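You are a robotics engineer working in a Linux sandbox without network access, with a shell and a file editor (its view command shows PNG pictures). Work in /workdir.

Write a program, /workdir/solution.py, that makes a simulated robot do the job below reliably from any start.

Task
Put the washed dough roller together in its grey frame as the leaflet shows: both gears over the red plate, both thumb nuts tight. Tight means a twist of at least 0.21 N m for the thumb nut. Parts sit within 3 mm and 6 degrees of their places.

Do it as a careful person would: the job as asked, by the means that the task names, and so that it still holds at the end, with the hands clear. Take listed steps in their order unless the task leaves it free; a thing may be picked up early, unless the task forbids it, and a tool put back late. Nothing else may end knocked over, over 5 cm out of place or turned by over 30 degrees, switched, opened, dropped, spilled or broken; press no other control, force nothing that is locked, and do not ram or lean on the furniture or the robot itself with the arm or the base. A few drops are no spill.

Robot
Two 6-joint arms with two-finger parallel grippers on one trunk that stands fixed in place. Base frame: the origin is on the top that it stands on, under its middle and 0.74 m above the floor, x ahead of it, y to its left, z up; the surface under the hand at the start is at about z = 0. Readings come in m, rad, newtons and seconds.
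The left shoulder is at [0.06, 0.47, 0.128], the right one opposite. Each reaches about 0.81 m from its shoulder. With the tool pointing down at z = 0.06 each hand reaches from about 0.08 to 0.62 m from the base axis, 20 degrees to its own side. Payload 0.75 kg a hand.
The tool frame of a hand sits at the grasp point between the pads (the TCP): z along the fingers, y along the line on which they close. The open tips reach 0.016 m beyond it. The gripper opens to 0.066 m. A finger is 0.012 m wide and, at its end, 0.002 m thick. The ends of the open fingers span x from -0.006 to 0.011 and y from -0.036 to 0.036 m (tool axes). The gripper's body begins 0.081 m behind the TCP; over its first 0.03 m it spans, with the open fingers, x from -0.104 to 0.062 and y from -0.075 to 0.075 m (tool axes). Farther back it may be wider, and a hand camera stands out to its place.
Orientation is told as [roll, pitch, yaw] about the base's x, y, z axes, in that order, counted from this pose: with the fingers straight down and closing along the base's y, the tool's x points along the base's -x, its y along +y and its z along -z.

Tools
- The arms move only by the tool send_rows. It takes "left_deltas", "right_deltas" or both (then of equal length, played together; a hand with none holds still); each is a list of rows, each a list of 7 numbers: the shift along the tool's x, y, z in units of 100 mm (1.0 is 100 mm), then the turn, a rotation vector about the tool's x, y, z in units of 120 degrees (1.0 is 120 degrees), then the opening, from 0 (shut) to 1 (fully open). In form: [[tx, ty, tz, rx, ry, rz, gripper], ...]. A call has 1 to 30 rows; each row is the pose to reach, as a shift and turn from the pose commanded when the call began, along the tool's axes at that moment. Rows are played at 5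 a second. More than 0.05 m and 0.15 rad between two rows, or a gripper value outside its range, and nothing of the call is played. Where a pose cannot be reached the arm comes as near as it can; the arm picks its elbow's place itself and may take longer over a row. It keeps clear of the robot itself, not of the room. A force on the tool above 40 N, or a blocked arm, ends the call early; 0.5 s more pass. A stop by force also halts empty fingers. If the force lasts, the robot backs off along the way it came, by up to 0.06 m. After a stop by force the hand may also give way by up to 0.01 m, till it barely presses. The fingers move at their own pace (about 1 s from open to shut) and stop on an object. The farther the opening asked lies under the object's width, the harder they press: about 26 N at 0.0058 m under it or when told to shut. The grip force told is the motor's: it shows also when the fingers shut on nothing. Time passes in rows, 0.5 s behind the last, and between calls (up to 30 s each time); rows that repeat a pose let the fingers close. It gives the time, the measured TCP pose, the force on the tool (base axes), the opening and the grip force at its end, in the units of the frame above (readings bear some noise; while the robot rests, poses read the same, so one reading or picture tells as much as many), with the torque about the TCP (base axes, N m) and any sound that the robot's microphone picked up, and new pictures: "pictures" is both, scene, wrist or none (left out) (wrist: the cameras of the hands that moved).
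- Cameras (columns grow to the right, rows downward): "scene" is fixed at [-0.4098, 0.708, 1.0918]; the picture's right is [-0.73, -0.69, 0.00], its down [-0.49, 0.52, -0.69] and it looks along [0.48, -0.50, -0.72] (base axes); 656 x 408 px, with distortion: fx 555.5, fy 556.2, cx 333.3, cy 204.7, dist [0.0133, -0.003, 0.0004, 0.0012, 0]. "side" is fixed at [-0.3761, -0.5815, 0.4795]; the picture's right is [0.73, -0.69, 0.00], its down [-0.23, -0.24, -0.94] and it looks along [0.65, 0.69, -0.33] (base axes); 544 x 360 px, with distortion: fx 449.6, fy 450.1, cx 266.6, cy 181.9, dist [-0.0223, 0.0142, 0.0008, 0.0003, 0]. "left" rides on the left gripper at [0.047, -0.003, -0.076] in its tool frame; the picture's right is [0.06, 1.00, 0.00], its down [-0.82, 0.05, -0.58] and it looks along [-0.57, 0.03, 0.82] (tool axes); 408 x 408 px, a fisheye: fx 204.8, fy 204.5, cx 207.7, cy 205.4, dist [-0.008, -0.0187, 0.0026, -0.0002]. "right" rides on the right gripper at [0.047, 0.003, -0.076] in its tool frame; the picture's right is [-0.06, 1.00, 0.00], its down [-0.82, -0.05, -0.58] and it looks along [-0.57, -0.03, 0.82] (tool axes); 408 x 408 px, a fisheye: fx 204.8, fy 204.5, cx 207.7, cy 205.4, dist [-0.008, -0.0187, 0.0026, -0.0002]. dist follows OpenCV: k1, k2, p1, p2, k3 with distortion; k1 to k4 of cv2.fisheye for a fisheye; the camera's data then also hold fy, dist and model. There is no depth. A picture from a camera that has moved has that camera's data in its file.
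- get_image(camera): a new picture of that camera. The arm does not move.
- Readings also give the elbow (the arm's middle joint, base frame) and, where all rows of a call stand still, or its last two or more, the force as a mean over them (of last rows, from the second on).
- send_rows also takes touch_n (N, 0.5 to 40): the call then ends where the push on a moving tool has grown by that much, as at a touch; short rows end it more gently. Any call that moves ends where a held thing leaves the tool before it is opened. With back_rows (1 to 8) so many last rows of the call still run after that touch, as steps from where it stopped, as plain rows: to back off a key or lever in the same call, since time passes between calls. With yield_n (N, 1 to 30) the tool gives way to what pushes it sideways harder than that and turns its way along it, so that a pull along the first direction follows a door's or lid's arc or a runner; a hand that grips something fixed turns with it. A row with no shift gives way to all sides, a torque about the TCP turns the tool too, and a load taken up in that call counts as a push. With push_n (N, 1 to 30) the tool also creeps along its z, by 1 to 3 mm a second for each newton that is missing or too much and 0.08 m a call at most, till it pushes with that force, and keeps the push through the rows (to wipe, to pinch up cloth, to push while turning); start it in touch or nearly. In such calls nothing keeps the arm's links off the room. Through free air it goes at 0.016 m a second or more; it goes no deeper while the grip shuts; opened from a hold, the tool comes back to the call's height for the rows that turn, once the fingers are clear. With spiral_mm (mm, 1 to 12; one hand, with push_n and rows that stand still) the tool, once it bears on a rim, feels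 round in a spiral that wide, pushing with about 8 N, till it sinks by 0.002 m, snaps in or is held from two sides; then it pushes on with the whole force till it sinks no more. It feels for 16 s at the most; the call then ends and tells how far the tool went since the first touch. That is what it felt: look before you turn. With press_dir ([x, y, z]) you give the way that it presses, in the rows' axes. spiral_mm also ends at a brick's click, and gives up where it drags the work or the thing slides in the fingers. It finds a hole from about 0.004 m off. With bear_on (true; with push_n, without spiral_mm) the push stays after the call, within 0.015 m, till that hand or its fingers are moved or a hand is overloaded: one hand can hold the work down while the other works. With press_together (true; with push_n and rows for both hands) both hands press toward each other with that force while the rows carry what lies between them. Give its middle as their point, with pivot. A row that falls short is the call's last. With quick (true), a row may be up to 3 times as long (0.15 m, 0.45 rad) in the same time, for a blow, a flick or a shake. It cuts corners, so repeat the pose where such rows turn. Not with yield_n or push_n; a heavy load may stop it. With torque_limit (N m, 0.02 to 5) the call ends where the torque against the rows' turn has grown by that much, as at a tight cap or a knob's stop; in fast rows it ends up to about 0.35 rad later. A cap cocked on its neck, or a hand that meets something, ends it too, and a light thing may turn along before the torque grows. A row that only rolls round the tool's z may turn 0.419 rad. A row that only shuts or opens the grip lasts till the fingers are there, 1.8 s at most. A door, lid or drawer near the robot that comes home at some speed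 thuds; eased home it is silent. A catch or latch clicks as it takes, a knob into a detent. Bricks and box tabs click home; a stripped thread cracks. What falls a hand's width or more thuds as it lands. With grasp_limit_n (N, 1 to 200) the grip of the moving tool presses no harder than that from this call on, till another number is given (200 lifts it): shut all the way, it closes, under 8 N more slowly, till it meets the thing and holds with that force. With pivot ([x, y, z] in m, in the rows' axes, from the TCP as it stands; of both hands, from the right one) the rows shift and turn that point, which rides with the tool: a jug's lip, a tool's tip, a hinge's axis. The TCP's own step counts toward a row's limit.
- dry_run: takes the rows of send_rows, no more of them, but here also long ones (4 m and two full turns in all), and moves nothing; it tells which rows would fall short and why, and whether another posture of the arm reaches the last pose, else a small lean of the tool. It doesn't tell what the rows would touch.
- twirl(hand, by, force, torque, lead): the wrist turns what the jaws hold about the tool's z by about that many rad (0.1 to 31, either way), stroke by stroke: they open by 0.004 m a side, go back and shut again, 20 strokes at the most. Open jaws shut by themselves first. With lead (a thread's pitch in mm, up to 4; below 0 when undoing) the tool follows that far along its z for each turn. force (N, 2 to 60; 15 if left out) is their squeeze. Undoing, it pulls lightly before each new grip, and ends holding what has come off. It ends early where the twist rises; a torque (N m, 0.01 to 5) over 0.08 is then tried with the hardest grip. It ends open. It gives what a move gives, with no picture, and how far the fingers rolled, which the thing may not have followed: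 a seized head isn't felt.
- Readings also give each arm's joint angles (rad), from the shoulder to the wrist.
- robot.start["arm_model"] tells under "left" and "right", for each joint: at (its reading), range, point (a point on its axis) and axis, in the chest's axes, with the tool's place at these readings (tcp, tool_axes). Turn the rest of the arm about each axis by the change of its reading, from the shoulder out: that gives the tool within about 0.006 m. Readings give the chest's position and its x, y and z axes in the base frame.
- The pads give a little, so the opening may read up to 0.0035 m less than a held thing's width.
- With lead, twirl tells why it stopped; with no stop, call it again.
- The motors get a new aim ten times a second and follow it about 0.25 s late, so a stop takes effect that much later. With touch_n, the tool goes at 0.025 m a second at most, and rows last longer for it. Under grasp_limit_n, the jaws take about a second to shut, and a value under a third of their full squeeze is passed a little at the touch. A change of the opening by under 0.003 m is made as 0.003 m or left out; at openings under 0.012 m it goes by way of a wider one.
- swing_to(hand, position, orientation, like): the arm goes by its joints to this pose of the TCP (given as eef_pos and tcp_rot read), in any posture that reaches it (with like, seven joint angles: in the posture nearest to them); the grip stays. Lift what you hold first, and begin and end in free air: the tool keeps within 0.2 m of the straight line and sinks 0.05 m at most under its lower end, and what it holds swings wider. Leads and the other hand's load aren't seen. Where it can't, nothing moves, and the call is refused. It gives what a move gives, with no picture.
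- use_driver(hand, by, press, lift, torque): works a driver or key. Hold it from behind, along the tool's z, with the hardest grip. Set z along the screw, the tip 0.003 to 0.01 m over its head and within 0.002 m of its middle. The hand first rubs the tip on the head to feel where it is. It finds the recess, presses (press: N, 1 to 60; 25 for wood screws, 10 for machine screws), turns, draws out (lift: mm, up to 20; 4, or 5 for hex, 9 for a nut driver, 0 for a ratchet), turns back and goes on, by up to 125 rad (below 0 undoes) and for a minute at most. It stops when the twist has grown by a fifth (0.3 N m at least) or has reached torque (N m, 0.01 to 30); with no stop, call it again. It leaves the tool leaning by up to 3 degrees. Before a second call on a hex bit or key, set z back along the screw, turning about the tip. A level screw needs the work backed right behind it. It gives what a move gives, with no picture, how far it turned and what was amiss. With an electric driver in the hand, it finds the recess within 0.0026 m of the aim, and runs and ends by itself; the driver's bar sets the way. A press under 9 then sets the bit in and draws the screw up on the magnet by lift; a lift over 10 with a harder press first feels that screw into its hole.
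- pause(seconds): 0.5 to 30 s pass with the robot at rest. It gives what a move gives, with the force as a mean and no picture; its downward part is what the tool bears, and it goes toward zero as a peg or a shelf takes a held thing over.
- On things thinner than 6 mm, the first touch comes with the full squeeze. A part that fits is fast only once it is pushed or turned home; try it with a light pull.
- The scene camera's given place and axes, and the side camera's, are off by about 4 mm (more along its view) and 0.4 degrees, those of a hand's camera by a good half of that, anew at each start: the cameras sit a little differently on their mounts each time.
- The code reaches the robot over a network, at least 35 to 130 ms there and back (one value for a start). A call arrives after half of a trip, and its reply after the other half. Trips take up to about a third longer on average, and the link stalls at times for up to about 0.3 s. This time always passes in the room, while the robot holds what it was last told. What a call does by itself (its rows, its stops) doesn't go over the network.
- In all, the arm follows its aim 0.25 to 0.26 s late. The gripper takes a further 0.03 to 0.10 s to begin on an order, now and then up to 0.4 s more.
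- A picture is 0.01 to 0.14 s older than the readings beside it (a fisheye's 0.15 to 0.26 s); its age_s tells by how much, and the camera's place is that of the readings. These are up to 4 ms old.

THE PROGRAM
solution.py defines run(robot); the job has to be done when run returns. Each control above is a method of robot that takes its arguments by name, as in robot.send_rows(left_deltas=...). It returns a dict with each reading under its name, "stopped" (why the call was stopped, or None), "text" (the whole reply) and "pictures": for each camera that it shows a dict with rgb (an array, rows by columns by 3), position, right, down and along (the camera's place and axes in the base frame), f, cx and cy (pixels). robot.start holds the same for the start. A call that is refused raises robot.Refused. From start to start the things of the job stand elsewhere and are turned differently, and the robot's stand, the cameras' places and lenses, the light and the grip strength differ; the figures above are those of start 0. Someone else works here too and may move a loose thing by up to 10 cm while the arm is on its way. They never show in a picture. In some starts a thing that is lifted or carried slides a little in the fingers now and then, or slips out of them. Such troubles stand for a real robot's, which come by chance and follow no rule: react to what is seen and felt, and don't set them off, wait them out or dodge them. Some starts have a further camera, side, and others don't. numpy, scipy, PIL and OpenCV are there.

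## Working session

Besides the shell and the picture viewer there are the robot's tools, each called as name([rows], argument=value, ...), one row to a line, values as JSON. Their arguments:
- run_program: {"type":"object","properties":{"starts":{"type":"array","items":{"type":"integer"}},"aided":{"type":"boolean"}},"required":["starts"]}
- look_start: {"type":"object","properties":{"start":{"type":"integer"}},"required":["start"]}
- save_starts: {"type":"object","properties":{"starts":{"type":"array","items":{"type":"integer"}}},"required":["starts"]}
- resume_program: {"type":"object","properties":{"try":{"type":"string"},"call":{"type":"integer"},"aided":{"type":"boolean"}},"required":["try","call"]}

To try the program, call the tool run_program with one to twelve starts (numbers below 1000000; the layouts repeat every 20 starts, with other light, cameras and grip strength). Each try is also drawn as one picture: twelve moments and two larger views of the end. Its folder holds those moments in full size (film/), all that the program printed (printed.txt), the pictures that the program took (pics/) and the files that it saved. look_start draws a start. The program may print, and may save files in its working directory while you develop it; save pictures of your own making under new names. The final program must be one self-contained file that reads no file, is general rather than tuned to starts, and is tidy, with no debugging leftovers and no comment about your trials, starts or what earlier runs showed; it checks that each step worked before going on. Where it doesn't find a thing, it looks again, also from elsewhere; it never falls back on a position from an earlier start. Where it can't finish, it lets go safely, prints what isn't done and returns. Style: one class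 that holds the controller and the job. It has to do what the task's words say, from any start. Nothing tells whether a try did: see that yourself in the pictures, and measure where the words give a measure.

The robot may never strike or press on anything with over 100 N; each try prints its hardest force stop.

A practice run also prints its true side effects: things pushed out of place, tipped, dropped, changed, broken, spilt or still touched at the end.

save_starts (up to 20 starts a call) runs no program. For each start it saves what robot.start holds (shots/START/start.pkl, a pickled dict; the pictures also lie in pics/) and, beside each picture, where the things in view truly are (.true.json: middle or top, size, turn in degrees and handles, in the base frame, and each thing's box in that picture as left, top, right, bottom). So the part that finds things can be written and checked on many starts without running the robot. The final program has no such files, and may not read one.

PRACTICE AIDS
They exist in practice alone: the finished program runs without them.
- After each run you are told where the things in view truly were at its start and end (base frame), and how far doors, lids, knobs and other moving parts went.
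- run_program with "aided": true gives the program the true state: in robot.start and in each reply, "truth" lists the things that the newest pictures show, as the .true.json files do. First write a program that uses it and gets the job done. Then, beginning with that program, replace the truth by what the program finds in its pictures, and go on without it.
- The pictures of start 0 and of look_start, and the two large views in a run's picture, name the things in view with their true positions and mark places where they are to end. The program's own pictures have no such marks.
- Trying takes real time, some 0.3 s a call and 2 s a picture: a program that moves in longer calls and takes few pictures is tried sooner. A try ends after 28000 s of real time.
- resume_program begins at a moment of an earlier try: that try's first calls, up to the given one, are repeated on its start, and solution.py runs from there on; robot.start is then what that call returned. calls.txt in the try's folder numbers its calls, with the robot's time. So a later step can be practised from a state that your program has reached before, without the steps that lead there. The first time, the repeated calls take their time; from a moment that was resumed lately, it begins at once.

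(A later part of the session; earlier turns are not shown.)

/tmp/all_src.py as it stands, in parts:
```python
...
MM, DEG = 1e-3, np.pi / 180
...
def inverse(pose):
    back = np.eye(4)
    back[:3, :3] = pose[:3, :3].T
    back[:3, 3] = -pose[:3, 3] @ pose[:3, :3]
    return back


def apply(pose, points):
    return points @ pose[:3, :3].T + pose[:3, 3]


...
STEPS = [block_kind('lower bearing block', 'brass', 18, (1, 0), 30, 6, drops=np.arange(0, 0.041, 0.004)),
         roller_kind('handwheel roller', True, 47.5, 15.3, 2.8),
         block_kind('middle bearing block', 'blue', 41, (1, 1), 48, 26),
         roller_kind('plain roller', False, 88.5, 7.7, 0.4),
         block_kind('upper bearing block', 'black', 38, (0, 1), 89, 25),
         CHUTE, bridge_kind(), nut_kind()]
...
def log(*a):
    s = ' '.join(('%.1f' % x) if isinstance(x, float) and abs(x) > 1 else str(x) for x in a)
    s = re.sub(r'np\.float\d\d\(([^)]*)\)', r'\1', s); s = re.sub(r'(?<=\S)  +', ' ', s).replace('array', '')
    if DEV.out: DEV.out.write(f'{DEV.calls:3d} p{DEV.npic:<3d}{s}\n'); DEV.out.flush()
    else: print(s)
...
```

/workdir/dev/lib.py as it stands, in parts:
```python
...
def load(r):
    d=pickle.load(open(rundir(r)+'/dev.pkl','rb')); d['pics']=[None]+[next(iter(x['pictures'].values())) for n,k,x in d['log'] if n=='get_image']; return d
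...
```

run_program(starts=[148,149,150,151,152,153,154,155,156,157,158,159])

```text
start 148: the program ran to its end; ended at 1134 s after 649 calls; force stops 0; side effects: none; picture: runs/036_start148/film.png
truly, at the start (base frame, m): lower bearing block middle [0.139, 0.046, 0.009], turned -167.0 degrees; lower bearing block middle [0.468, -0.159, 0.009], turned 42.0 degrees; middle bearing block middle [0.229, -0.169, 0.021], turned 134.0 degrees; middle bearing block middle [0.346, -0.26, 0.021], turned -160.0 degrees; upper bearing block middle [0.394, -0.096, 0.019], turned 97.0 degrees; upper bearing block middle [0.191, 0.017, 0.019], turned -179.0 degrees; handwheel roller middle [0.305, 0.352, 0.036], turned -72.0 degrees; plain roller middle [0.388, 0.388, 0.036], turned -72.0 degrees; dough chute middle [0.194, 0.219, 0.017], turned 94.0 degrees; dough chute middle [0.447, -0.301, 0.017], turned -177.0 degrees; bridge bar middle [0.466, 0.063, 0.006], turned -92.0 degrees; thumb nut middle [0.456, 0.243, 0.008], turned 27.0 degrees; thumb nut middle [0.348, -0.202, 0.008], turned 90.0 degrees; dough roller leaflet middle [0.628, 0.054, 0.133], turned -88.0 degrees; roller rest middle [0.343, 0.38, 0.02], turned -72.0 degrees
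truly, at the end (base frame, m): lower bearing block middle [0.32, 0.135, 0.039], turned 90.0 degrees; lower bearing block middle [0.32, 0.005, 0.039], turned -90.0 degrees; middle bearing block middle [0.32, 0.135, 0.069], turned 90.0 degrees; middle bearing block middle [0.32, 0.005, 0.069], turned 90.0 degrees; upper bearing block middle [0.32, 0.005, 0.108], turned -90.0 degrees; upper bearing block middle [0.32, 0.135, 0.108], turned 90.0 degrees; handwheel roller middle [0.32, 0.055, 0.048], turned -90.0 degrees; plain roller middle [0.32, 0.064, 0.089], turned -90.0 degrees; dough chute middle [0.373, 0.07, 0.063], turned -90.0 degrees; dough chute middle [0.267, 0.07, 0.063], turned 90.0 degrees; bridge bar middle [0.321, 0.069, 0.134], turned -90.0 degrees; thumb nut middle [0.293, 0.135, 0.148], turned 21.0 degrees; thumb nut middle [0.347, 0.005, 0.148], turned -6.0 degrees; roller rest middle [0.344, 0.38, 0.02], turned -71.0 degrees
Done. The thumb nuts took 0.32 and 0.43 N m.
calls 649 pics 82 cpu 96

start 149: the program ran to its end; ended at 1107 s after 680 calls; force stops 0; side effects: none; picture: runs/036_start149/film.png
truly, at the start (base frame, m): lower bearing block middle [0.119, -0.212, 0.009], turned 95.0 degrees; lower bearing block middle [0.299, -0.304, 0.009], turned 21.0 degrees; middle bearing block middle [0.224, -0.173, 0.021], turned 72.0 degrees; middle bearing block middle [0.146, -0.143, 0.021], turned -176.0 degrees; upper bearing block middle [0.36, -0.308, 0.019], turned 4.0 degrees; upper bearing block middle [0.228, -0.255, 0.019], turned -116.0 degrees; handwheel roller middle [0.202, 0.317, 0.036], turned -94.0 degrees; plain roller middle [0.292, 0.319, 0.036], turned -94.0 degrees; dough chute middle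 [0.392, 0.162, 0.017], turned -104.0 degrees; dough chute middle [0.374, -0.159, 0.017], turned -71.0 degrees; bridge bar middle [0.432, -0.012, 0.006], turned -90.0 degrees; thumb nut middle [0.037, 0.097, 0.008], turned 14.0 degrees; thumb nut middle [0.436, -0.342, 0.008], turned -102.0 degrees; roller rest middle [0.247, 0.328, 0.02], turned -94.0 degrees
truly, at the end (base frame, m): lower bearing block middle [0.27, 0.085, 0.039], turned 90.0 degrees; lower bearing block middle [0.27, -0.045, 0.039], turned 90.0 degrees; middle bearing block middle [0.27, -0.045, 0.069], turned -90.0 degrees; middle bearing block middle [0.27, 0.085, 0.069], turned 90.0 degrees; upper bearing block middle [0.27, 0.085, 0.108], turned 90.0 degrees; upper bearing block middle [0.27, -0.045, 0.108], turned 90.0 degrees; handwheel roller middle [0.271, 0.005, 0.048], turned -90.0 degrees; plain roller middle [0.27, 0.013, 0.089], turned -90.0 degrees; dough chute middle [0.217, 0.02, 0.063], turned 90.0 degrees; dough chute middle [0.323, 0.02, 0.063], turned -90.0 degrees; bridge bar middle [0.27, 0.021, 0.134], turned -91.0 degrees; thumb nut middle [0.243, 0.085, 0.148], turned -33.0 degrees; thumb nut middle [0.297, -0.045, 0.148], turned 138.0 degrees; roller rest middle [0.247, 0.328, 0.02], turned -94.0 degrees
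Done. The thumb nuts took 0.29 and 0.33 N m.
calls 680 pics 79 cpu 100

start 150: the program ran to its end; ended at 1080 s after 646 calls; force stops 0; side effects: none; picture: runs/036_start150/film.png
truly, at the start (base frame, m): lower bearing block middle [0.337, -0.301, 0.009], turned -164.0 degrees; lower bearing block middle [0.4, -0.471, 0.009], turned -160.0 degrees; middle bearing block middle [0.233, -0.293, 0.021], turned -39.0 degrees; middle bearing block middle [0.068, -0.192, 0.021], turned -66.0 degrees; upper bearing block middle [0.133, -0.164, 0.019], turned -7.0 degrees; upper bearing block middle [0.112, -0.036, 0.019], turned 26.0 degrees; handwheel roller middle [0.149, 0.138, 0.036], turned -89.0 degrees; plain roller middle [0.239, 0.148, 0.036], turned -89.0 degrees; dough chute middle [0.355, 0.185, 0.017], turned -64.0 degrees; dough chute middle [0.491, -0.442, 0.017], turned -65.0 degrees; bridge bar middle [0.419, -0.087, 0.006], turned -90.0 degrees; thumb nut middle [0.451, 0.276, 0.008], turned -143.0 degrees; thumb nut middle [0.063, -0.124, 0.008], turned -13.0 degrees
truly, at the end (base frame, m): lower bearing block middle [0.27, -0.015, 0.039], turned 90.0 degrees; lower bearing block middle [0.27, -0.145, 0.039], turned 90.0 degrees; middle bearing block middle [0.27, -0.145, 0.069], turned 90.0 degrees; upper bearing block middle [0.27, -0.015, 0.108], turned 90.0 degrees; upper bearing block middle [0.27, -0.145, 0.108], turned 90.0 degrees; handwheel roller middle [0.271, -0.094, 0.048], turned -90.0 degrees; plain roller middle [0.27, -0.086, 0.089], turned -90.0 degrees; dough chute middle [0.217, -0.08, 0.063], turned 90.0 degrees; dough chute middle [0.323, -0.08, 0.063], turned -90.0 degrees; bridge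 bar middle [0.27, -0.08, 0.134], turned 90.0 degrees; thumb nut middle [0.243, -0.015, 0.148], turned -178.0 degrees; thumb nut middle [0.297, -0.145, 0.148], turned 153.0 degrees; roller rest middle [0.193, 0.153, 0.02], turned -89.0 degrees
Done. The thumb nuts took 0.34 and 0.37 N m.
calls 646 pics 74 cpu 80

start 151: the program ran to its end; ended at 1162 s after 722 calls; force stops 0; side effects: none; picture: runs/036_start151/film.png
truly, at the start (base frame, m): lower bearing block middle [0.335, -0.162, 0.009], turned 160.0 degrees; lower bearing block middle [0.207, -0.053, 0.009], turned -154.0 degrees; middle bearing block middle [0.308, -0.241, 0.021], turned -100.0 degrees; middle bearing block middle [0.138, 0.047, 0.021], turned -8.0 degrees; upper bearing block middle [0.25, -0.146, 0.019], turned -101.0 degrees; upper bearing block middle [0.454, -0.094, 0.019], turned 97.0 degrees; handwheel roller middle [0.213, 0.342, 0.036], turned -112.0 degrees; plain roller middle [0.3, 0.316, 0.036], turned -112.0 degrees; dough chute middle [0.408, 0.29, 0.017], turned 93.0 degrees; dough chute middle [0.559, -0.284, 0.017], turned 58.0 degrees; bridge bar middle [0.447, 0.064, 0.006], turned -101.0 degrees; thumb nut middle [0.496, 0.47, 0.008], turned -91.0 degrees; thumb nut middle [0.368, -0.229, 0.008], turned -90.0 degrees; roller rest middle [0.26, 0.339, 0.02], turned -112.0 degrees; dough roller leaflet middle [0.624, 0.115, 0.133], turned -92.0 degrees
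truly, at the end (base frame, m): lower bearing block middle [0.32, 0.005, 0.039], turned 90.0 degrees; lower bearing block middle [0.32, 0.135, 0.039], turned 90.0 degrees; middle bearing block middle [0.32, 0.005, 0.069], turned 90.0 degrees; middle bearing block middle [0.32, 0.135, 0.069], turned 90.0 degrees; upper bearing block middle [0.32, 0.005, 0.108], turned 89.0 degrees; upper bearing block middle [0.32, 0.135, 0.108], turned -90.0 degrees; handwheel roller middle [0.32, 0.055, 0.048], turned -90.0 degrees; plain roller middle [0.32, 0.064, 0.089], turned -90.0 degrees; dough chute middle [0.373, 0.07, 0.063], turned 90.0 degrees; dough chute middle [0.267, 0.07, 0.063], turned 90.0 degrees; bridge bar middle [0.321, 0.069, 0.134], turned -90.0 degrees; thumb nut middle [0.293, 0.135, 0.148], turned -86.0 degrees; thumb nut middle [0.347, 0.005, 0.148], turned -137.0 degrees; roller rest middle [0.26, 0.338, 0.02], turned -112.0 degrees
Done. The thumb nuts took 0.42 and 0.34 N m.
calls 722 pics 87 cpu 90

start 152: the program ran to its end; ended at 1085 s after 652 calls; force stops 0; side effects: none; picture: runs/036_start152/film.png
truly, at the start (base frame, m): lower bearing block middle [0.442, -0.262, 0.009], turned 43.0 degrees; lower bearing block middle [0.183, -0.155, 0.009], turned 110.0 degrees; middle bearing block middle [0.274, -0.097, 0.021], turned 25.0 degrees; middle bearing block middle [0.306, -0.174, 0.021], turned 124.0 degrees; upper bearing block middle [0.184, 0.094, 0.019], turned -17.0 degrees; upper bearing block middle [0.361, -0.109, 0.019], turned 36.0 degrees; handwheel roller middle [0.244, 0.323, 0.036], turned -56.0 degrees; plain roller middle [0.314, 0.38, 0.036], turned -56.0 degrees; dough chute middle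 [0.516, 0.423, 0.017], turned -73.0 degrees; dough chute middle [0.541, -0.318, 0.017], turned -146.0 degrees; bridge bar middle [0.45, 0.276, 0.006], turned -88.0 degrees; thumb nut middle [0.429, 0.436, 0.008], turned 119.0 degrees; thumb nut middle [0.374, -0.185, 0.008], turned -154.0 degrees; roller rest middle [0.273, 0.359, 0.02], turned -56.0 degrees
truly, at the end (base frame, m): lower bearing block middle [0.32, 0.135, 0.039], turned -90.0 degrees; lower bearing block middle [0.32, 0.005, 0.039], turned 90.0 degrees; middle bearing block middle [0.32, 0.135, 0.069], turned -90.0 degrees; middle bearing block middle [0.32, 0.005, 0.069], turned -90.0 degrees; upper bearing block middle [0.32, 0.135, 0.108], turned -90.0 degrees; upper bearing block middle [0.32, 0.005, 0.108], turned -90.0 degrees; handwheel roller middle [0.32, 0.056, 0.048], turned -90.0 degrees; plain roller middle [0.32, 0.064, 0.089], turned -90.0 degrees; dough chute middle [0.373, 0.07, 0.063], turned -90.0 degrees; dough chute middle [0.267, 0.07, 0.063], turned -90.0 degrees; bridge bar middle [0.321, 0.069, 0.134], turned 90.0 degrees; thumb nut middle [0.293, 0.135, 0.148], turned 106.0 degrees; thumb nut middle [0.347, 0.005, 0.148], turned 157.0 degrees; roller rest middle [0.272, 0.359, 0.02], turned -56.0 degrees
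Done. The thumb nuts took 0.44 and 0.31 N m.
calls 652 pics 83 cpu 91

start 153: the program ran to its end; ended at 1147 s after 695 calls; force stops 0; side effects: none; picture: runs/036_start153/film.png
truly, at the start (base frame, m): lower bearing block middle [0.493, -0.147, 0.009], turned -61.0 degrees; lower bearing block middle [0.331, -0.14, 0.009], turned 125.0 degrees; middle bearing block middle [0.107, -0.228, 0.021], turned -46.0 degrees; middle bearing block middle [0.139, 0.03, 0.021], turned -151.0 degrees; upper bearing block middle [0.406, -0.151, 0.019], turned -33.0 degrees; upper bearing block middle [0.411, -0.227, 0.019], turned -47.0 degrees; handwheel roller middle [0.213, 0.277, 0.036], turned -114.0 degrees; plain roller middle [0.299, 0.248, 0.036], turned -114.0 degrees; dough chute middle [0.422, 0.191, 0.017], turned 88.0 degrees; dough chute middle [0.319, -0.309, 0.017], turned 119.0 degrees; bridge bar middle [0.451, 0.002, 0.006], turned -91.0 degrees; thumb nut middle [0.499, 0.367, 0.008], turned -127.0 degrees; thumb nut middle [0.552, -0.262, 0.008], turned 138.0 degrees; roller rest middle [0.26, 0.272, 0.02], turned -114.0 degrees; dough roller leaflet middle [0.634, 0.02, 0.133], turned -90.0 degrees
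truly, at the end (base frame, m): lower bearing block middle [0.32, -0.045, 0.039], turned -90.0 degrees; lower bearing block middle [0.32, 0.085, 0.039], turned -90.0 degrees; middle bearing block middle [0.32, -0.045, 0.069], turned -90.0 degrees; middle bearing block middle [0.32, 0.085, 0.069], turned -90.0 degrees; upper bearing block middle [0.32, -0.045, 0.108], turned 90.0 degrees; upper bearing block middle [0.32, 0.085, 0.108], turned -90.0 degrees; handwheel roller middle [0.32, 0.006, 0.048], turned -90.0 degrees; plain roller middle [0.32, 0.013, 0.089], turned -90.0 degrees; dough chute middle [0.373, 0.019, 0.063], turned 90.0 degrees; dough chute middle [0.267, 0.02, 0.063], turned -90.0 degrees; bridge bar middle [0.319, 0.02, 0.134], turned -90.0 degrees; thumb nut middle [0.293, 0.085, 0.148], turned -107.0 degrees; thumb nut middle [0.347, -0.045, 0.148], turned -142.0 degrees; roller rest middle [0.259, 0.272, 0.02], turned -114.0 degrees
The upper bearing block slipped out of the fingers.
Done. The thumb nuts took 0.49 and 0.35 N m.
calls 695 pics 86 cpu 109

start 154: the program ran to its end; ended at 1106 s after 638 calls; force stops 0; side effects: none; picture: runs/036_start154/film.png
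truly, at the start (base frame, m): lower bearing block middle [0.384, -0.113, 0.009], turned 56.0 degrees; lower bearing block middle [0.153, -0.071, 0.009], turned -164.0 degrees; middle bearing block middle [0.259, -0.208, 0.021], turned 109.0 degrees; middle bearing block middle [0.259, -0.152, 0.021], turned -100.0 degrees; upper bearing block middle [0.466, -0.29, 0.019], turned 166.0 degrees; upper bearing block middle [0.318, -0.11, 0.019], turned 14.0 degrees; handwheel roller middle [0.204, 0.36, 0.036], turned -100.0 degrees; plain roller middle [0.294, 0.353, 0.036], turned -100.0 degrees; dough chute middle [0.42, 0.469, 0.017], turned 14.0 degrees; dough chute middle [0.396, -0.196, 0.017], turned -169.0 degrees; bridge bar middle [0.479, -0.001, 0.006], turned -87.0 degrees; thumb nut middle [0.5, 0.31, 0.008], turned 105.0 degrees; thumb nut middle [0.538, -0.252, 0.008], turned 11.0 degrees; roller rest middle [0.25, 0.367, 0.02], turned -100.0 degrees; dough roller leaflet middle [0.634, 0.07, 0.133], turned -90.0 degrees
truly, at the end (base frame, m): lower bearing block middle [0.32, 0.005, 0.039], turned -90.0 degrees; lower bearing block middle [0.32, 0.135, 0.039], turned 90.0 degrees; middle bearing block middle [0.32, 0.005, 0.069], turned 90.0 degrees; middle bearing block middle [0.32, 0.135, 0.069], turned -90.0 degrees; upper bearing block middle [0.32, 0.005, 0.108], turned -89.0 degrees; upper bearing block middle [0.32, 0.135, 0.108], turned -90.0 degrees; handwheel roller middle [0.319, 0.056, 0.048], turned -90.0 degrees; plain roller middle [0.32, 0.064, 0.089], turned -90.0 degrees; dough chute middle [0.373, 0.07, 0.063], turned -91.0 degrees; dough chute middle [0.267, 0.07, 0.063], turned -90.0 degrees; bridge bar middle [0.32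, 0.07, 0.134], turned -90.0 degrees; thumb nut middle [0.293, 0.135, 0.148], turned 98.0 degrees; thumb nut middle [0.347, 0.005, 0.148], turned -49.0 degrees; roller rest middle [0.25, 0.367, 0.02], turned -100.0 degrees
Done. The thumb nuts took 0.35 and 0.35 N m.
calls 638 pics 80 cpu 87

start 155: the program ran to its end; ended at 1192 s after 765 calls; force stops 0; side effects: none; picture: runs/036_start155/film.png
truly, at the start (base frame, m): lower bearing block middle [0.536, -0.435, 0.009], turned -49.0 degrees; lower bearing block middle [0.186, -0.053, 0.009], turned 94.0 degrees; middle bearing block middle [0.39, 0.13, 0.021], turned -26.0 degrees; middle bearing block middle [0.361, -0.358, 0.021], turned -73.0 degrees; upper bearing block middle [0.552, -0.359, 0.019], turned -111.0 degrees; upper bearing block middle [0.238, -0.25, 0.019], turned 107.0 degrees; handwheel roller middle [0.174, 0.256, 0.036], turned -111.0 degrees; plain roller middle [0.262, 0.232, 0.036], turned -111.0 degrees; dough chute middle [0.402, 0.261, 0.017], turned -31.0 degrees; dough chute middle [0.474, -0.26, 0.017], turned 86.0 degrees; bridge bar middle [0.46, -0.042, 0.006], turned -86.0 degrees; thumb nut middle [0.586, 0.279, 0.008], turned 38.0 degrees; thumb nut middle [0.434, -0.356, 0.008], turned -133.0 degrees; roller rest middle [0.221, 0.253, 0.02], turned -111.0 degrees
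truly, at the end (base frame, m): lower bearing block middle [0.32, -0.095, 0.039], turned -90.0 degrees; lower bearing block middle [0.32, 0.035, 0.039], turned -90.0 degrees; middle bearing block middle [0.32, 0.035, 0.069], turned -90.0 degrees; middle bearing block middle [0.32, -0.095, 0.069], turned 90.0 degrees; upper bearing block middle [0.32, -0.095, 0.108], turned -90.0 degrees; upper bearing block middle [0.32, 0.035, 0.108], turned -89.0 degrees; handwheel roller middle [0.32, -0.044, 0.048], turned -90.0 degrees; plain roller middle [0.32, -0.036, 0.089], turned -90.0 degrees; dough chute middle [0.267, -0.03, 0.063], turned 90.0 degrees; dough chute middle [0.373, -0.03, 0.063], turned -90.0 degrees; bridge bar middle [0.321, -0.029, 0.134], turned -90.0 degrees; thumb nut middle [0.293, 0.035, 0.148], turned 39.0 degrees; thumb nut middle [0.347, -0.095, 0.148], turned 13.0 degrees; roller rest middle [0.222, 0.253, 0.02], turned -111.0 degrees
The dough chute slipped out of the fingers.
Done. The thumb nuts took 0.34 and 0.34 N m.
calls 765 pics 93 cpu 94

start 156: the program ran to its end; ended at 1128 s after 695 calls; force stops 0; side effects: none; picture: runs/036_start156/film.png
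truly, at the start (base frame, m): lower bearing block middle [0.383, -0.365, 0.009], turned 101.0 degrees; lower bearing block middle [0.176, -0.245, 0.009], turned -5.0 degrees; middle bearing block middle [0.087, 0.026, 0.021], turned -26.0 degrees; middle bearing block middle [0.368, -0.097, 0.021], turned -87.0 degrees; upper bearing block middle [0.202, -0.151, 0.019], turned 171.0 degrees; upper bearing block middle [0.079, -0.133, 0.019], turned -24.0 degrees; handwheel roller middle [0.135, 0.246, 0.036], turned -91.0 degrees; plain roller middle [0.225, 0.253, 0.036], turned -91.0 degrees; dough chute middle [0.335, 0.206, 0.017], turned 61.0 degrees; dough chute middle [0.477, -0.267, 0.017], turned -27.0 degrees; bridge bar middle [0.365, 0.033, 0.006], turned -93.0 degrees; thumb nut middle [0.466, 0.306, 0.008], turned 150.0 degrees; thumb nut middle [0.339, -0.164, 0.008], turned 33.0 degrees; roller rest middle [0.18, 0.259, 0.02], turned -91.0 degrees
truly, at the end (base frame, m): lower bearing block middle [0.22, 0.085, 0.039], turned -90.0 degrees; lower bearing block middle [0.22, -0.045, 0.039], turned -90.0 degrees; middle bearing block middle [0.22, 0.085, 0.069], turned -90.0 degrees; middle bearing block middle [0.22, -0.045, 0.069], turned -90.0 degrees; upper bearing block middle [0.22, -0.045, 0.108], turned 90.0 degrees; upper bearing block middle [0.22, 0.085, 0.108], turned -90.0 degrees; handwheel roller middle [0.22, 0.005, 0.048], turned -90.0 degrees; plain roller middle [0.22, 0.013, 0.089], turned -90.0 degrees; dough chute middle [0.273, 0.02, 0.063], turned -90.0 degrees; dough chute middle [0.167, 0.02, 0.063], turned -90.0 degrees; bridge bar middle [0.22, 0.019, 0.134], turned 90.0 degrees; thumb nut middle [0.193, 0.085,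 0.148], turned 15.0 degrees; thumb nut middle [0.247, -0.045, 0.148], turned -157.0 degrees; roller rest middle [0.18, 0.259, 0.02], turned -91.0 degrees
Done. The thumb nuts took 0.39 and 0.34 N m.
calls 695 pics 79 cpu 92

start 157: the program ran to its end; ended at 1151 s after 715 calls; force stops 0; side effects: none; picture: runs/036_start157/film.png
truly, at the start (base frame, m): lower bearing block middle [0.094, -0.059, 0.009], turned 155.0 degrees; lower bearing block middle [0.253, -0.35, 0.009], turned -124.0 degrees; middle bearing block middle [0.403, -0.393, 0.021], turned 141.0 degrees; middle bearing block middle [0.292, -0.407, 0.021], turned -86.0 degrees; upper bearing block middle [0.394, -0.231, 0.019], turned 105.0 degrees; upper bearing block middle [0.509, -0.325, 0.019], turned 180.0 degrees; handwheel roller middle [0.142, 0.249, 0.036], turned -116.0 degrees; plain roller middle [0.226, 0.217, 0.036], turned -116.0 degrees; dough chute middle [0.468, 0.383, 0.017], turned -117.0 degrees; dough chute middle [0.187, -0.219, 0.017], turned 173.0 degrees; bridge bar middle [0.414, -0.019, 0.006], turned 81.0 degrees; thumb nut middle [0.456, 0.258, 0.008], turned 19.0 degrees; thumb nut middle [0.335, -0.319, 0.008], turned -7.0 degrees; roller rest middle [0.188, 0.243, 0.02], turned -116.0 degrees
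truly, at the end (base frame, m): lower bearing block middle [0.27, 0.035, 0.039], turned 90.0 degrees; lower bearing block middle [0.27, -0.095, 0.039], turned 90.0 degrees; middle bearing block middle [0.27, 0.035, 0.069], turned 90.0 degrees; middle bearing block middle [0.27, -0.095, 0.069], turned 90.0 degrees; upper bearing block middle [0.27, -0.095, 0.108], turned -90.0 degrees; upper bearing block middle [0.27, 0.035, 0.108], turned 90.0 degrees; handwheel roller middle [0.27, -0.044, 0.048], turned -90.0 degrees; plain roller middle [0.27, -0.035, 0.089], turned -90.0 degrees; dough chute middle [0.217, -0.03, 0.063], turned -91.0 degrees; dough chute middle [0.323, -0.03, 0.063], turned -90.0 degrees; bridge bar middle [0.27, -0.031, 0.134], turned 90.0 degrees; thumb nut middle [0.243, 0.035, 0.148], turned 3.0 degrees; thumb nut middle [0.297, -0.095, 0.148], turned 149.0 degrees; roller rest middle [0.189, 0.242, 0.02], turned -116.0 degrees
The upper bearing block slipped out of the fingers.
Done. The thumb nuts took 0.42 and 0.30 N m.
calls 715 pics 88 cpu 92

start 158: the program ran to its end; ended at 1005 s after 611 calls; force stops 0; side effects: none; picture: runs/036_start158/film.png
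truly, at the start (base frame, m): lower bearing block middle [0.405, -0.291, 0.009], turned -140.0 degrees; lower bearing block middle [0.35, -0.363, 0.009], turned 95.0 degrees; middle bearing block middle [0.166, 0.082, 0.021], turned 29.0 degrees; middle bearing block middle [0.137, -0.046, 0.021], turned -59.0 degrees; upper bearing block middle [0.422, 0.087, 0.019], turned 133.0 degrees; upper bearing block middle [0.539, -0.413, 0.019], turned -167.0 degrees; handwheel roller middle [0.185, 0.251, 0.036], turned -118.0 degrees; plain roller middle [0.268, 0.216, 0.036], turned -118.0 degrees; dough chute middle [0.345, -0.222, 0.017], turned 178.0 degrees; dough chute middle [0.443, -0.43, 0.017], turned 90.0 degrees; bridge bar middle [0.467, -0.03, 0.006], turned -90.0 degrees; thumb nut middle [0.387, 0.204, 0.008], turned -159.0 degrees; thumb nut middle [0.209, -0.275, 0.008], turned 157.0 degrees; roller rest middle [0.23, 0.243, 0.02], turned -118.0 degrees
truly, at the end (base frame, m): lower bearing block middle [0.32, 0.035, 0.039], turned 90.0 degrees; lower bearing block middle [0.32, -0.095, 0.039], turned 90.0 degrees; middle bearing block middle [0.32, 0.035, 0.069], turned 90.0 degrees; middle bearing block middle [0.32, -0.095, 0.069], turned 90.0 degrees; upper bearing block middle [0.32, 0.035, 0.108], turned -90.0 degrees; upper bearing block middle [0.32, -0.095, 0.108], turned 90.0 degrees; handwheel roller middle [0.32, -0.045, 0.048], turned -90.0 degrees; plain roller middle [0.32, -0.036, 0.089], turned -90.0 degrees; dough chute middle [0.373, -0.03, 0.063], turned 90.0 degrees; dough chute middle [0.267, -0.03, 0.063], turned -90.0 degrees; bridge bar middle [0.321, -0.03, 0.134], turned -90.0 degrees; thumb nut middle [0.293, 0.035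, 0.148], turned -169.0 degrees; thumb nut middle [0.347, -0.095, 0.148], turned -24.0 degrees; roller rest middle [0.229, 0.244, 0.02], turned -118.0 degrees
Done. The thumb nuts took 0.31 and 0.37 N m.
calls 611 pics 76 cpu 77

start 159: the program ran to its end; ended at 1202 s after 719 calls; force stops 0; side effects: none; picture: runs/036_start159/film.png
truly, at the start (base frame, m): lower bearing block middle [0.2, 0.069, 0.009], turned -68.0 degrees; lower bearing block middle [0.537, -0.312, 0.009], turned 65.0 degrees; middle bearing block middle [0.474, -0.147, 0.021], turned 56.0 degrees; middle bearing block middle [0.132, -0.145, 0.021], turned -71.0 degrees; upper bearing block middle [0.413, -0.178, 0.019], turned 82.0 degrees; upper bearing block middle [0.496, -0.224, 0.019], turned 30.0 degrees; handwheel roller middle [0.197, 0.316, 0.036], turned -109.0 degrees; plain roller middle [0.285, 0.296, 0.036], turned -109.0 degrees; dough chute middle [0.486, 0.302, 0.017], turned -93.0 degrees; dough chute middle [0.333, -0.297, 0.017], turned 124.0 degrees; bridge bar middle [0.467, 0.02, 0.006], turned -90.0 degrees; thumb nut middle [0.494, 0.155, 0.008], turned 165.0 degrees; thumb nut middle [0.343, -0.151, 0.008], turned -30.0 degrees; roller rest middle [0.244, 0.316, 0.02], turned -109.0 degrees; dough roller leaflet middle [0.634, 0.02, 0.133], turned -90.0 degrees
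truly, at the end (base frame, m): lower bearing block middle [0.32, 0.085, 0.039], turned 90.0 degrees; middle bearing block middle [0.32, 0.085, 0.069], turned 90.0 degrees; middle bearing block middle [0.32, -0.045, 0.069], turned -90.0 degrees; upper bearing block middle [0.32, 0.085, 0.108], turned -90.0 degrees; upper bearing block middle [0.32, -0.045, 0.108], turned 90.0 degrees; handwheel roller middle [0.32, 0.005, 0.048], turned -90.0 degrees; plain roller middle [0.32, 0.014, 0.089], turned -90.0 degrees; dough chute middle [0.373, 0.02, 0.063], turned 90.0 degrees; dough chute middle [0.267, 0.02, 0.063], turned -89.0 degrees; bridge bar middle [0.32, 0.02, 0.134], turned -90.0 degrees; thumb nut middle [0.293, 0.085, 0.148], turned 112.0 degrees; thumb nut middle [0.347, -0.045, 0.148], turned -125.0 degrees; roller rest middle [0.245, 0.315, 0.02], turned -108.0 degrees
The middle bearing block slipped out of the fingers.
Done. The thumb nuts took 0.37 and 0.42 N m.
calls 719 pics 85 cpu 106
```

```bash
cd /workdir && rm -rf dev/src_036 && cp -r src dev/src_036 && python dev/sum.py 036 8; df -h /workdir | tail -1
```

```text
036_start148
 67 p23   unlist lower bearing block [ 136.8 45.7] 0.3 0.0 0.09 <lower bearing>
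 69 p24   close look 0.79 [13.8 11.6 -0. -0. 0. 2.2] z -0.3 <lower bearing>
036_start149
124 p32   check handwheel roller 0.66 0.04 0.55 0.85 [-1.3 0.1 3.4 0. 1.2 0.5] <handwheel roller>
316 p64   seated [-1.2 1.1 -2.7 -0. -0.1 -0.1] <dough chute>
036_start150

036_start151
 69 p23   unlist lower bearing block [ 338.1 -159.3] 0.27 0.0 0.08 <lower bearing>
 71 p24   unlist lower bearing block [ 395.6 -152.3] 0.32 0.08 0.1 <lower bearing>
166 p40   entered [ -1.2 1.5 -76.1 -0.5 0.3 0.6] entry 80.0 <middle bearing>
171 p41   entered [ 0.5 -1.6 -80.4 -1.4 0.5 0.2] entry 80.0 <middle bearing>
176 p42   entered [ 1. 0.4 -79.3 -0.9 0.4 -0.1] entry 80.0 <middle bearing>
184 p43   entered [ -0.5 -1.7 -81.5 -1.1 1. 0.1] entry 80.0 <middle bearing>
189 p44   entered [ -1.8 -1.8 -80.7 -1.4 1.1 0.1] entry 80.0 <middle bearing>
345 p69   seated [-0.7 -0.4 -6.8 0.2 0.2 0.4] <dough chute>
036_start152
118 p33   held 0.74 0.58 0.95 [ 0.8 0.2 4.4 -0.5 2.8 -0.1] w 39.1 <handwheel roller>
207 p47   held 0.73 0.29 0.95 [ 0. -0. 4.2 0.2 -0.2 0.2] w 39.1 <plain roller>
301 p62   unlist dough chute [ 542.9 -318.5] 0.4 0.0 0.12 <dough chute>
314 p65   held 0.81 0.84 0.57 [-2. 0.2 4.5 0.4 -2.3 -0.3] w 2.7 <dough chute>
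036_start153
185 p44   held 0.74 0.53 0.94 [ 1. 0.5 4.7 0.2 -0.8 -0.2] w 39.2 <plain roller>
187 p45   held 0.75 0.64 0.95 [ 1.2 -0.1 5.5 -0.1 -0.9 0.1] w 39.0 <plain roller>
237 p52 STOP send_rows stopped in row 5 (right hand): the held thing left the tool; the commanded pose is now the measured one at [ 404.2 -224.2 81.6] <upper bearing>
237 p52 SLIP upper bearing block [ 403.4 -225.3 41.6] <upper bearing>
247 p56   close look 0.55 [ -0. -9.4 40.1 -174.7 0. -0. ] z -5.7 <upper bearing>
249 p57   unlist upper bearing block [ 418.3 -219.9] 0.54 0.75 0.48 <upper bearing>
281 p63   held 0.79 0.96 0.91 [-0. 0. 4.4 0.3 -0.4 -0.3] w 21.6 <upper bearing>
036_start154

036_start155
249 p56   entered [ -1.3 -2.8 -39.1 -0.8 1.1 -0.5] entry 39.0 <upper bearing>
299 p64 STOP send_rows stopped in row 8 (right hand): the held thing left the tool; the commanded pose is now the measured one at [ 446.4 -145.8 153.6 <dough chute>
299 p64 SLIP dough chute [ 432.3 -101.5 112.2] <dough chute>
355 p79   entered [ 0.2 -2.8 -24.2 -1.2 0.3 0. ] entry 28.0 <bridge bar>
553 p86   screwed 0.34 base 0.05 h -2.8 strained 0.36 <thumb nut>
753 p90   screwed 0.33 base 0.06 h -3.0 strained 0.84 <thumb nut>
036_start156
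292 p59   held 0.7 0.98 0.62 [ -1.7 -0.4 9. 0.1 -27.4 0.1] w 2.8 <dough chute>
292 p59 ! put back <dough chute>
301 p61   close look 0.73 [-0.5 16.6 0. -0. -0. -2.1] z 0.6 <dough chute>
519 p72   screwed 0.39 base 0.07 h -2.1 strained 0.18 <thumb nut>
036_start157
157 p39   held 0.82 0.87 0.8 [-2.5 -0. 5.8 0.5 -1.8 -0.1] w 21.8 <middle bearing>
238 p50 STOP send_rows stopped in row 6 (right hand): the held thing left the tool; the commanded pose is now the measured one at [ 513.2 -331. 86.7]  <upper bearing>
238 p50 SLIP upper bearing block [ 513.2 -320.9 48.4] <upper bearing>
282 p62   unlist dough chute [ 469.5 386.7] 0.4 0.11 0.16 <dough chute>
290 p65   close look 0.78 [-9.2 -1.7 -0. 0. -0. -0.3] z 3.2 <dough chute>
365 p76   entered [ -1.2 1.9 -26.7 1.2 0.1 0.3] entry 28.0 <bridge bar>
703 p85   screwed 0.29 base 0.07 h -2.7 strained 0.36 <thumb nut>
036_start158
272 p57   close look 0.72 [-1.9 9. 0. 0. 0. -0.7] z 1.7 <dough chute>
281 p59   held 0.84 0.98 0.65 [-1. -0. 4.5 0.1 -0.6 -0. ] w 3.1 <dough chute>
036_start159
154 p36 STOP send_rows stopped in row 6 (right hand): the held thing left the tool; the commanded pose is now the measured one at [ 481.3 -144.7 86.7] <middle bearing>
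154 p36 SLIP middle bearing block [ 479.1 -142.4 45.3] <middle bearing>
218 p48   held 0.73 0.48 0.94 [ 1. -0. 4.6 0.2 -0.1 -0.2] w 39.1 <plain roller>
398 p76   entered [ -1. -0.8 -14.6 1. 0.4 -0.1] entry 16.0 <thumb nut>
561 p82   held 0.8 0.97 0.71 [ 0.8 -0.1 2.2 0.6 7.9 -0.1] w 27.0 <thumb nut>
/dev/vda        252G  8.4G   73G  11% /
```

```bash
cd /workdir && awk '$1>=148 && $1<=204' runs/036_start151/log.txt | cut -c1-170; grep errors runs/036_start151/log.txt; cd dev; cat show.py
```

```text
151 p37   frame 0.75 0.71 [ 1.3 -0.1 0.1 0.2 -0.1 -0.2]
151 p37   check middle bearing block 0.76 0.95 0.76 0.91 [-0.6 -0.4 0.2 -0.3 0.2 -0.3]
151 p37 CHECKPOINT plan cpu 42 clock 293
151 p37 PLAN middle bearing block right from [ 311.7 -239.5 -0. ] to [ 65. 0.] via None cost 5.0=0.3+4.7+0.0 tilt 20 drop 0.0
154 p38   close look 0.81 [ 0.6 1.8 -0. 0. 0. -1.9] z -0.1
157 p38   settle 1 [ 0.4 0.2 0.6 0.3 -0.4 -0.3]
159 p38   gripped 22.0 [ 0.6 -0.1 0.7 0.3 -0.4 -0.3]
161 p39   held 0.77 0.92 0.84 [-0. -0. 0.4 -0.4 0. 0. ] w 22.0
163 p39 CHECKPOINT set_in cpu 44 clock 318
164 p40   held 0.81 0.93 0.84 [ 0.5 0.5 -0.4 -2.2 1.2 -0.7] w 22.0
164 p40   frame 0.73 0.44 [-0.3 1.4 0.6 0.2 0.1 0. ]
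165 p40   settle 0 [-0.5 0.4 -0.4 0. -0.1 0. ]
166 p40   entered [ -1.2 1.5 -76.1 -0.5 0.3 0.6] entry 80.0
168 p41   held 0.8 0.94 0.84 [ 0.1 0.1 -0.2 -0.3 0.4 -0.1] w 22.0
168 p41   frame 0.72 0.44 [-0.2 0.8 0.5 0. 0. 0.1]
170 p41   settle 1 [ 0.2 -0. 0.2 0.4 0.4 -0.1]
171 p41   entered [ 0.5 -1.6 -80.4 -1.4 0.5 0.2] entry 80.0
173 p42   held 0.8 0.95 0.85 [ 0.1 0. 0.1 0.1 0.5 -0.1] w 22.0
173 p42   frame 0.73 0.42 [-0.6 1.3 0.1 0.2 0. 0. ]
175 p42   settle 1 [ 0.4 -0.4 0.7 -0.1 -0.3 0. ]
176 p42   entered [ 1. 0.4 -79.3 -0.9 0.4 -0.1] entry 80.0
178 p43   held 0.78 0.94 0.85 [ 0.1 0.1 -0. -0.5 0.2 -0.1] w 22.0
178 p43   frame 0.72 0.44 [-0.2 1.3 0.3 0.1 0.1 0.1]
183 p43   settle 4 [ 0.4 0.4 -0.9 0. -0.3 -0.1]
184 p43   entered [ -0.5 -1.7 -81.5 -1.1 1. 0.1] entry 80.0
186 p44   held 0.75 0.93 0.85 [ 0.1 0.1 -0. -0.5 0.3 -0.2] w 22.0
186 p44   frame 0.71 0.43 [-0.4 1.1 0.5 0.1 0. -0. ]
188 p44   settle 1 [-0.3 -0.2 1.1 -0.4 0.2 0.1]
189 p44   entered [ -1.8 -1.8 -80.7 -1.4 1.1 0.1] entry 80.0
191 p45   held 0.79 0.95 0.84 [-0.4 -0.3 -0.1 0.6 -0.4 0.2] w 22.1
191 p45   frame 0.72 0.42 [-0. 1.3 0.5 0.2 0.1 -0. ]
192 p45   settle 0 [-0.2 0.3 0.4 -0.2 -0.2 -0.1]
193 p45   entered [ 0. 1. -69.1 -0.1 0.2 0.1] entry 80.0
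195 p45   pressed 1.5 [-0.4 0.1 -0. -0.2 0.1 0.1] F -8.9
195 p45   seated [-0.4 0.1 -0. -0.2 0.1 0.1]
200 p46   frame 0.74 0.69 [ 0.7 1. -0.8 0.3 0. -0.1]
200 p46   check middle bearing block 0.76 0.67 0.74 0.7 [ 0.6 0.3 0.6 0.3 -0.1 -0.1]
200 p46 CHECKPOINT plan cpu 47 clock 366
200 p46 PLAN plain roller left from [ 296.6 324.3 36. ] to [ 0.6 0. ] via None cost 0.0=0.0+0.0+0.0 tilt 0 drop 0.0
203 p47   close look 0.74 [ 0.6 1.3 0. 0. 0. 0.1] z -1.0
 40 p18 errors right [ -4.1 -7.2 9. 38.1 -34.7 7.4 0.9 4.9 -7.7 0. -0.2 -0.2 -2.3 0.8 0.5]
 40 p18 errors left [ 31.4 -8.5 5.4 -44. 34.9 13.2 1.7 3. -2.9 0.4 0. -0.1 -2.3 1. -0.4]
"""show.py run pics(e.g. 3,5-9) [scale] [cols] [raw] [x0,y0,x1,y1]"""
from lib import *
d=load(sys.argv[1]); want=[]
for t in sys.argv[2].split(','):
    a=t.split('-'); want+=list(range(int(a[0]),int(a[-1])+1))
sc=float(sys.argv[3]) if len(sys.argv)>3 else 1.1; ims=[]
raw=len(sys.argv)>5 and sys.argv[5]=='raw'; bx=eval(sys.argv[6]) if len(sys.argv)>6 else None
for n in want:
    S=[s for s in d['snaps'] if s['pic']==n]
    if S:
        s=S[-1]; ims.append(overlay(snapview(d,s),[] if raw else dec(s['things']),sc,hiders=dec(s['hiders']),label=f"p{n} c{s['call']} {s['tag']}",box_=bx))
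    elif n<len(d['pics']):
        p=dict(d['pics'][n]); p['rgb']=cv2.imdecode(p['rgb'],1); ims.append(overlay(make_view(p),[],sc,label=f'p{n}',box_=bx))
sheet(ims,cols=int(sys.argv[4]) if len(sys.argv)>4 else 4)
```

```bash
cd /workdir/dev && python show.py 036_start151 39,40,41,43,44,45 2.6 3 no 120,110,300,290; cat t57.py
```

```text
import glob,re,collections,sys
rows=collections.defaultdict(list)
for f in sorted(glob.glob('/workdir/runs/02[1-9]*/log.txt')+glob.glob('/workdir/runs/0[3-9]*/log.txt')):
    cur=None
    for l in open(f):
        b=l[8:].strip()
        if b.startswith('PLAN') and 'room' not in b:
            cur=dict(f=f.split('/')[-2],tilt=int(re.search(r'tilt (\d+)',b)[1]),arm='left' if ' left ' in b else 'right',n=0,shown=[],ok=False,fr=None); rows[' '.join(b.split()[1:3])].append(cur)
        elif cur and b.startswith('frame 0'): cur['fr']=float(b.split()[2])
        elif cur and b.startswith('entered'): cur['n']+=1; cur['shown'].append(cur['fr'])
        elif cur and re.match('seated|screwed',b): cur['ok']=True
for k,L in rows.items():
    L=[c for c in L if c['n']]
    print(k,sorted(collections.Counter((c['n'] if c['ok'] else -c['n']) for c in L).items()))
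for k in sys.argv[1:]:
    print(sorted((c['shown'][0],c['tilt'],c['arm'][0],c['n']) for c in rows[k] if c['n']))
```

View /workdir/v/a.png

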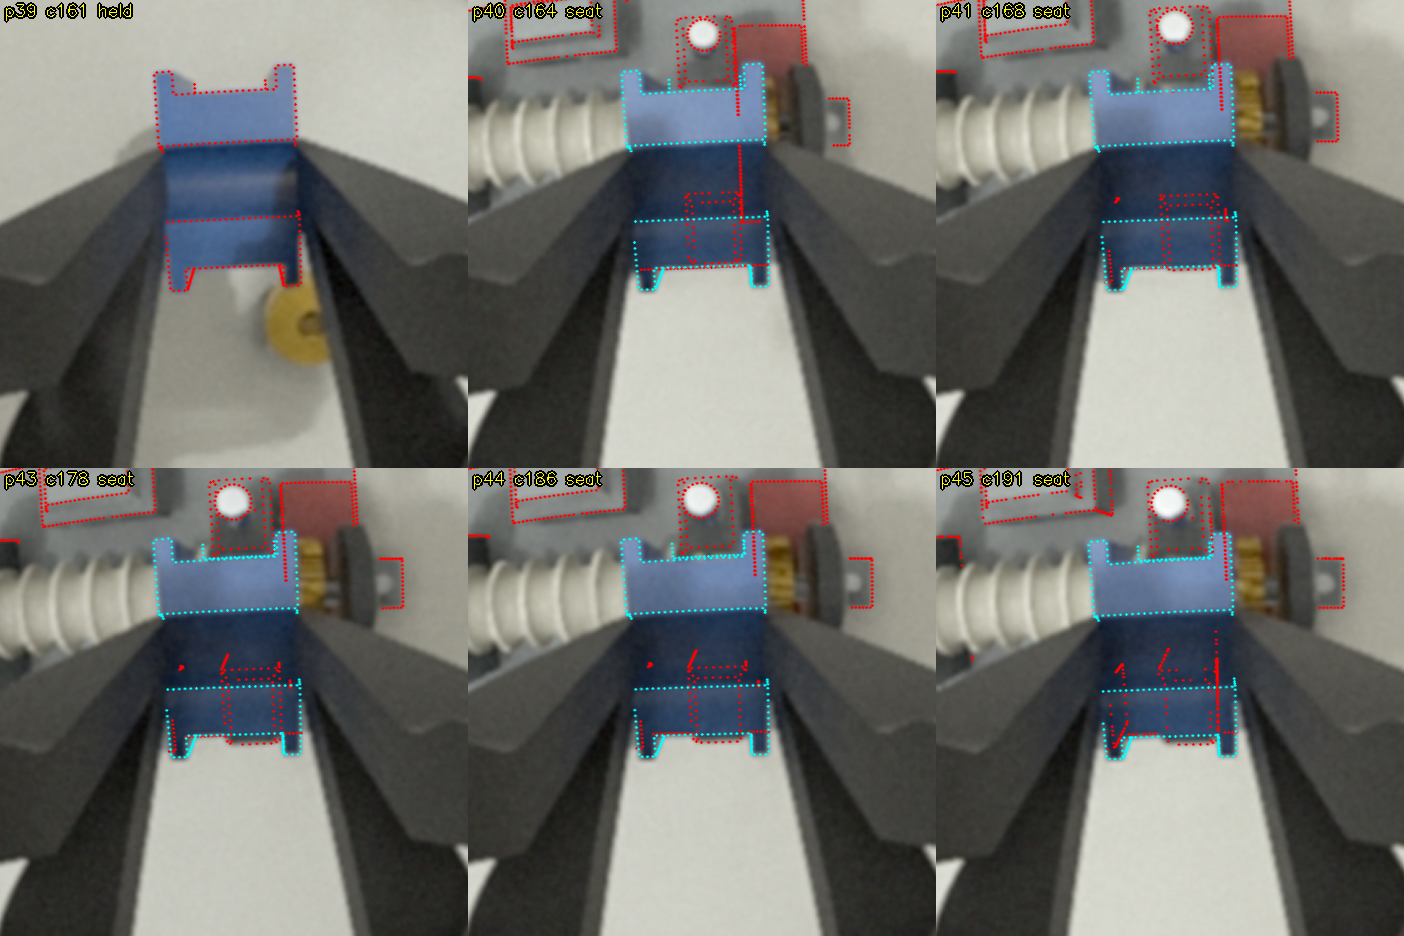

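```bash
cd /workdir/dev && python t57.py; tail -n +31 lib.py; cat > t63.py <<'EOF'
"""lean of held parts between the pads against the outcome of the offer"""
from lib import *
import re,collections
rows=collections.defaultdict(list)
for run in sorted(glob.glob('/workdir/runs/02[68]_*')+glob.glob('/workdir/runs/036_*')):
    d=pickle.load(open(run+'/dev.pkl','rb')); res={}
    for l in open(run+'/log.txt'):
        if 'entered' in l:
            n=[float(x) for x in re.findall(r'-?\d+\.\d*',l[8:])]; res[int(l[5:8])]=-n[2]<n[6]-5
    for s in d['snaps']:
        if s['tag']=='held':
            k=int(s['things'][0][0][6]); loc=inverse(s['fingers'][2])@s['things'][0][1]
            if k in(1,3,7): continue
            ax=np.abs(loc[1,:3]).argmax(); v=loc[:3,ax]*np.sign(loc[1,ax])
            y=loc[1,3] if k!=5 else apply(loc,np.array([44.25,0,25])*MM)[1]
            if k in(0,2,4): y=apply(loc,np.array([0,0,{0:10,2:30,4:30}[k]])*MM)[1]
            rows[k].append((v[2]/DEG,-v[0]/DEG,y/MM,res.get(s['pic'],2)))
for k,R in sorted(rows.items()):
    R=np.array(R); print(STEPS[k].name)
    for o,nm in((2,'lift'),(1,'ok'),(0,'fail')):
        r=R[R[:,3]==o,:3]
        if len(r): print('  ',nm,len(r),'mean',r.mean(0),'sd',r.std(0),'max',np.abs(r).max(0), r[:,0] if o==0 else '')
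EOF
python t63.py
```

```text
thumb nut [(1, 74), (2, 8), (4, 1)]
lower bearing [(1, 125), (2, 1)]
handwheel roller [(1, 54)]
middle bearing [(1, 103), (2, 3), (3, 1), (6, 1)]
plain roller [(1, 55)]
upper bearing [(1, 92), (2, 2)]
dough chute [(1, 82)]
bridge bar [(1, 36), (2, 4), (4, 1)]
def rundir(r):
    return sorted(glob.glob(f'/workdir/runs/{int(r):03d}_*' if str(r).isdigit() else f'/workdir/runs/{r}'))[0]
def load(r):
    d=pickle.load(open(rundir(r)+'/dev.pkl','rb')); d['pics']=[None]+[next(iter(x['pictures'].values())) for n,k,x in d['log'] if n=='get_image']; return d
def snapview(d,s):
    p=dict(d['pics'][s['pic']]); p['rgb']=cv2.imdecode(p['rgb'],1); v=make_view(p); v.pose=s['pose']
    v.fingers=list(zip([FINGERS[1],FINGERS[-1],RAIL],s['fingers'])); return v
def dec(L): return [(eval(n),p) for n,p in L]

def unpack_reply(r):
    return dict(r,pictures={c:dict(p,rgb=cv2.imdecode(p['rgb'],1)) for c,p in r['pictures'].items()})
class Tape:
    """gives recorded pictures"""
    def __init__(s,d): s.start=unpack_reply(d['log'][0][2]); s.next=None
    def get_image(s,camera): return unpack_reply(s.next)
def replay_view(job,d,pic):
    """the view number pic as look() would give it"""
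    n=0
    for name,k,r in d['log']:
        if name=='get_image':
            n+=1
            if n==pic:
                arm=[a for a in job.arms if a.name==k['camera']][0]; job.robot=Tape(d); job.robot.next=r
                return arm,job.look(arm)
        elif 'left_eef_pos' in r: job.take_reading(r)
lower bearing block
   lift 84 mean [-0.06  0.01  0.19] sd [ 0.56  0.3   0.22] max [ 1.65  0.8   0.68] 
   ok 72 mean [-0.08 -0.01  0.18] sd [ 0.6   0.37  0.21] max [ 1.66  1.04  0.72] 
middle bearing block
   lift 90 mean [ 0.09  0.06  0.17] sd [ 0.46  0.23  0.25] max [ 1.16  0.61  0.67] 
   ok 72 mean [-0.04  0.02  0.19] sd [ 0.7   0.29  0.25] max [ 3.2   1.07  0.73] 
   fail 9 mean [-1.92 -0.54  0.51] sd [ 1.47  0.36  0.23] max [ 3.75  1.02  0.85] [ 0.8   0.11 -1.33 -1.52 -2.62 -2.9  -2.8  -3.27 -3.75]
upper bearing block
   lift 96 mean [ 0.02  0.05  0.16] sd [ 0.55  0.26  0.25] max [ 2.07  0.7   0.74] 
   ok 72 mean [-0.03  0.01  0.2 ] sd [ 0.62  0.24  0.24] max [ 2.84  0.84  0.74] 
   fail 1 mean [-0.37 -0.24  0.13] sd [ 0.  0.  0.] max [ 0.37  0.24  0.13] [-0.37]
dough chute
   lift 79 mean [ 0.24 -0.09  0.17] sd [ 0.44  0.23  0.36] max [ 2.67  0.61  1.33] 
   ok 72 mean [ 0.3  -0.12  0.23] sd [ 0.59  0.41  0.35] max [ 2.38  1.12  1.17] 
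bridge bar
   lift 36 mean [ 0.02  0.06  0.23] sd [ 0.31  0.14  0.19] max [ 0.93  0.3   0.57] 
   ok 36 mean [-0.    0.07  0.22] sd [ 0.32  0.12  0.19] max [ 0.84  0.43  0.63] 
   fail 7 mean [ 0.11  0.06  0.19] sd [ 0.21  0.11  0.13] max [ 0.44  0.25  0.33] [ 0.05 -0.1  -0.04  0.18 -0.12  0.37  0.44]
```

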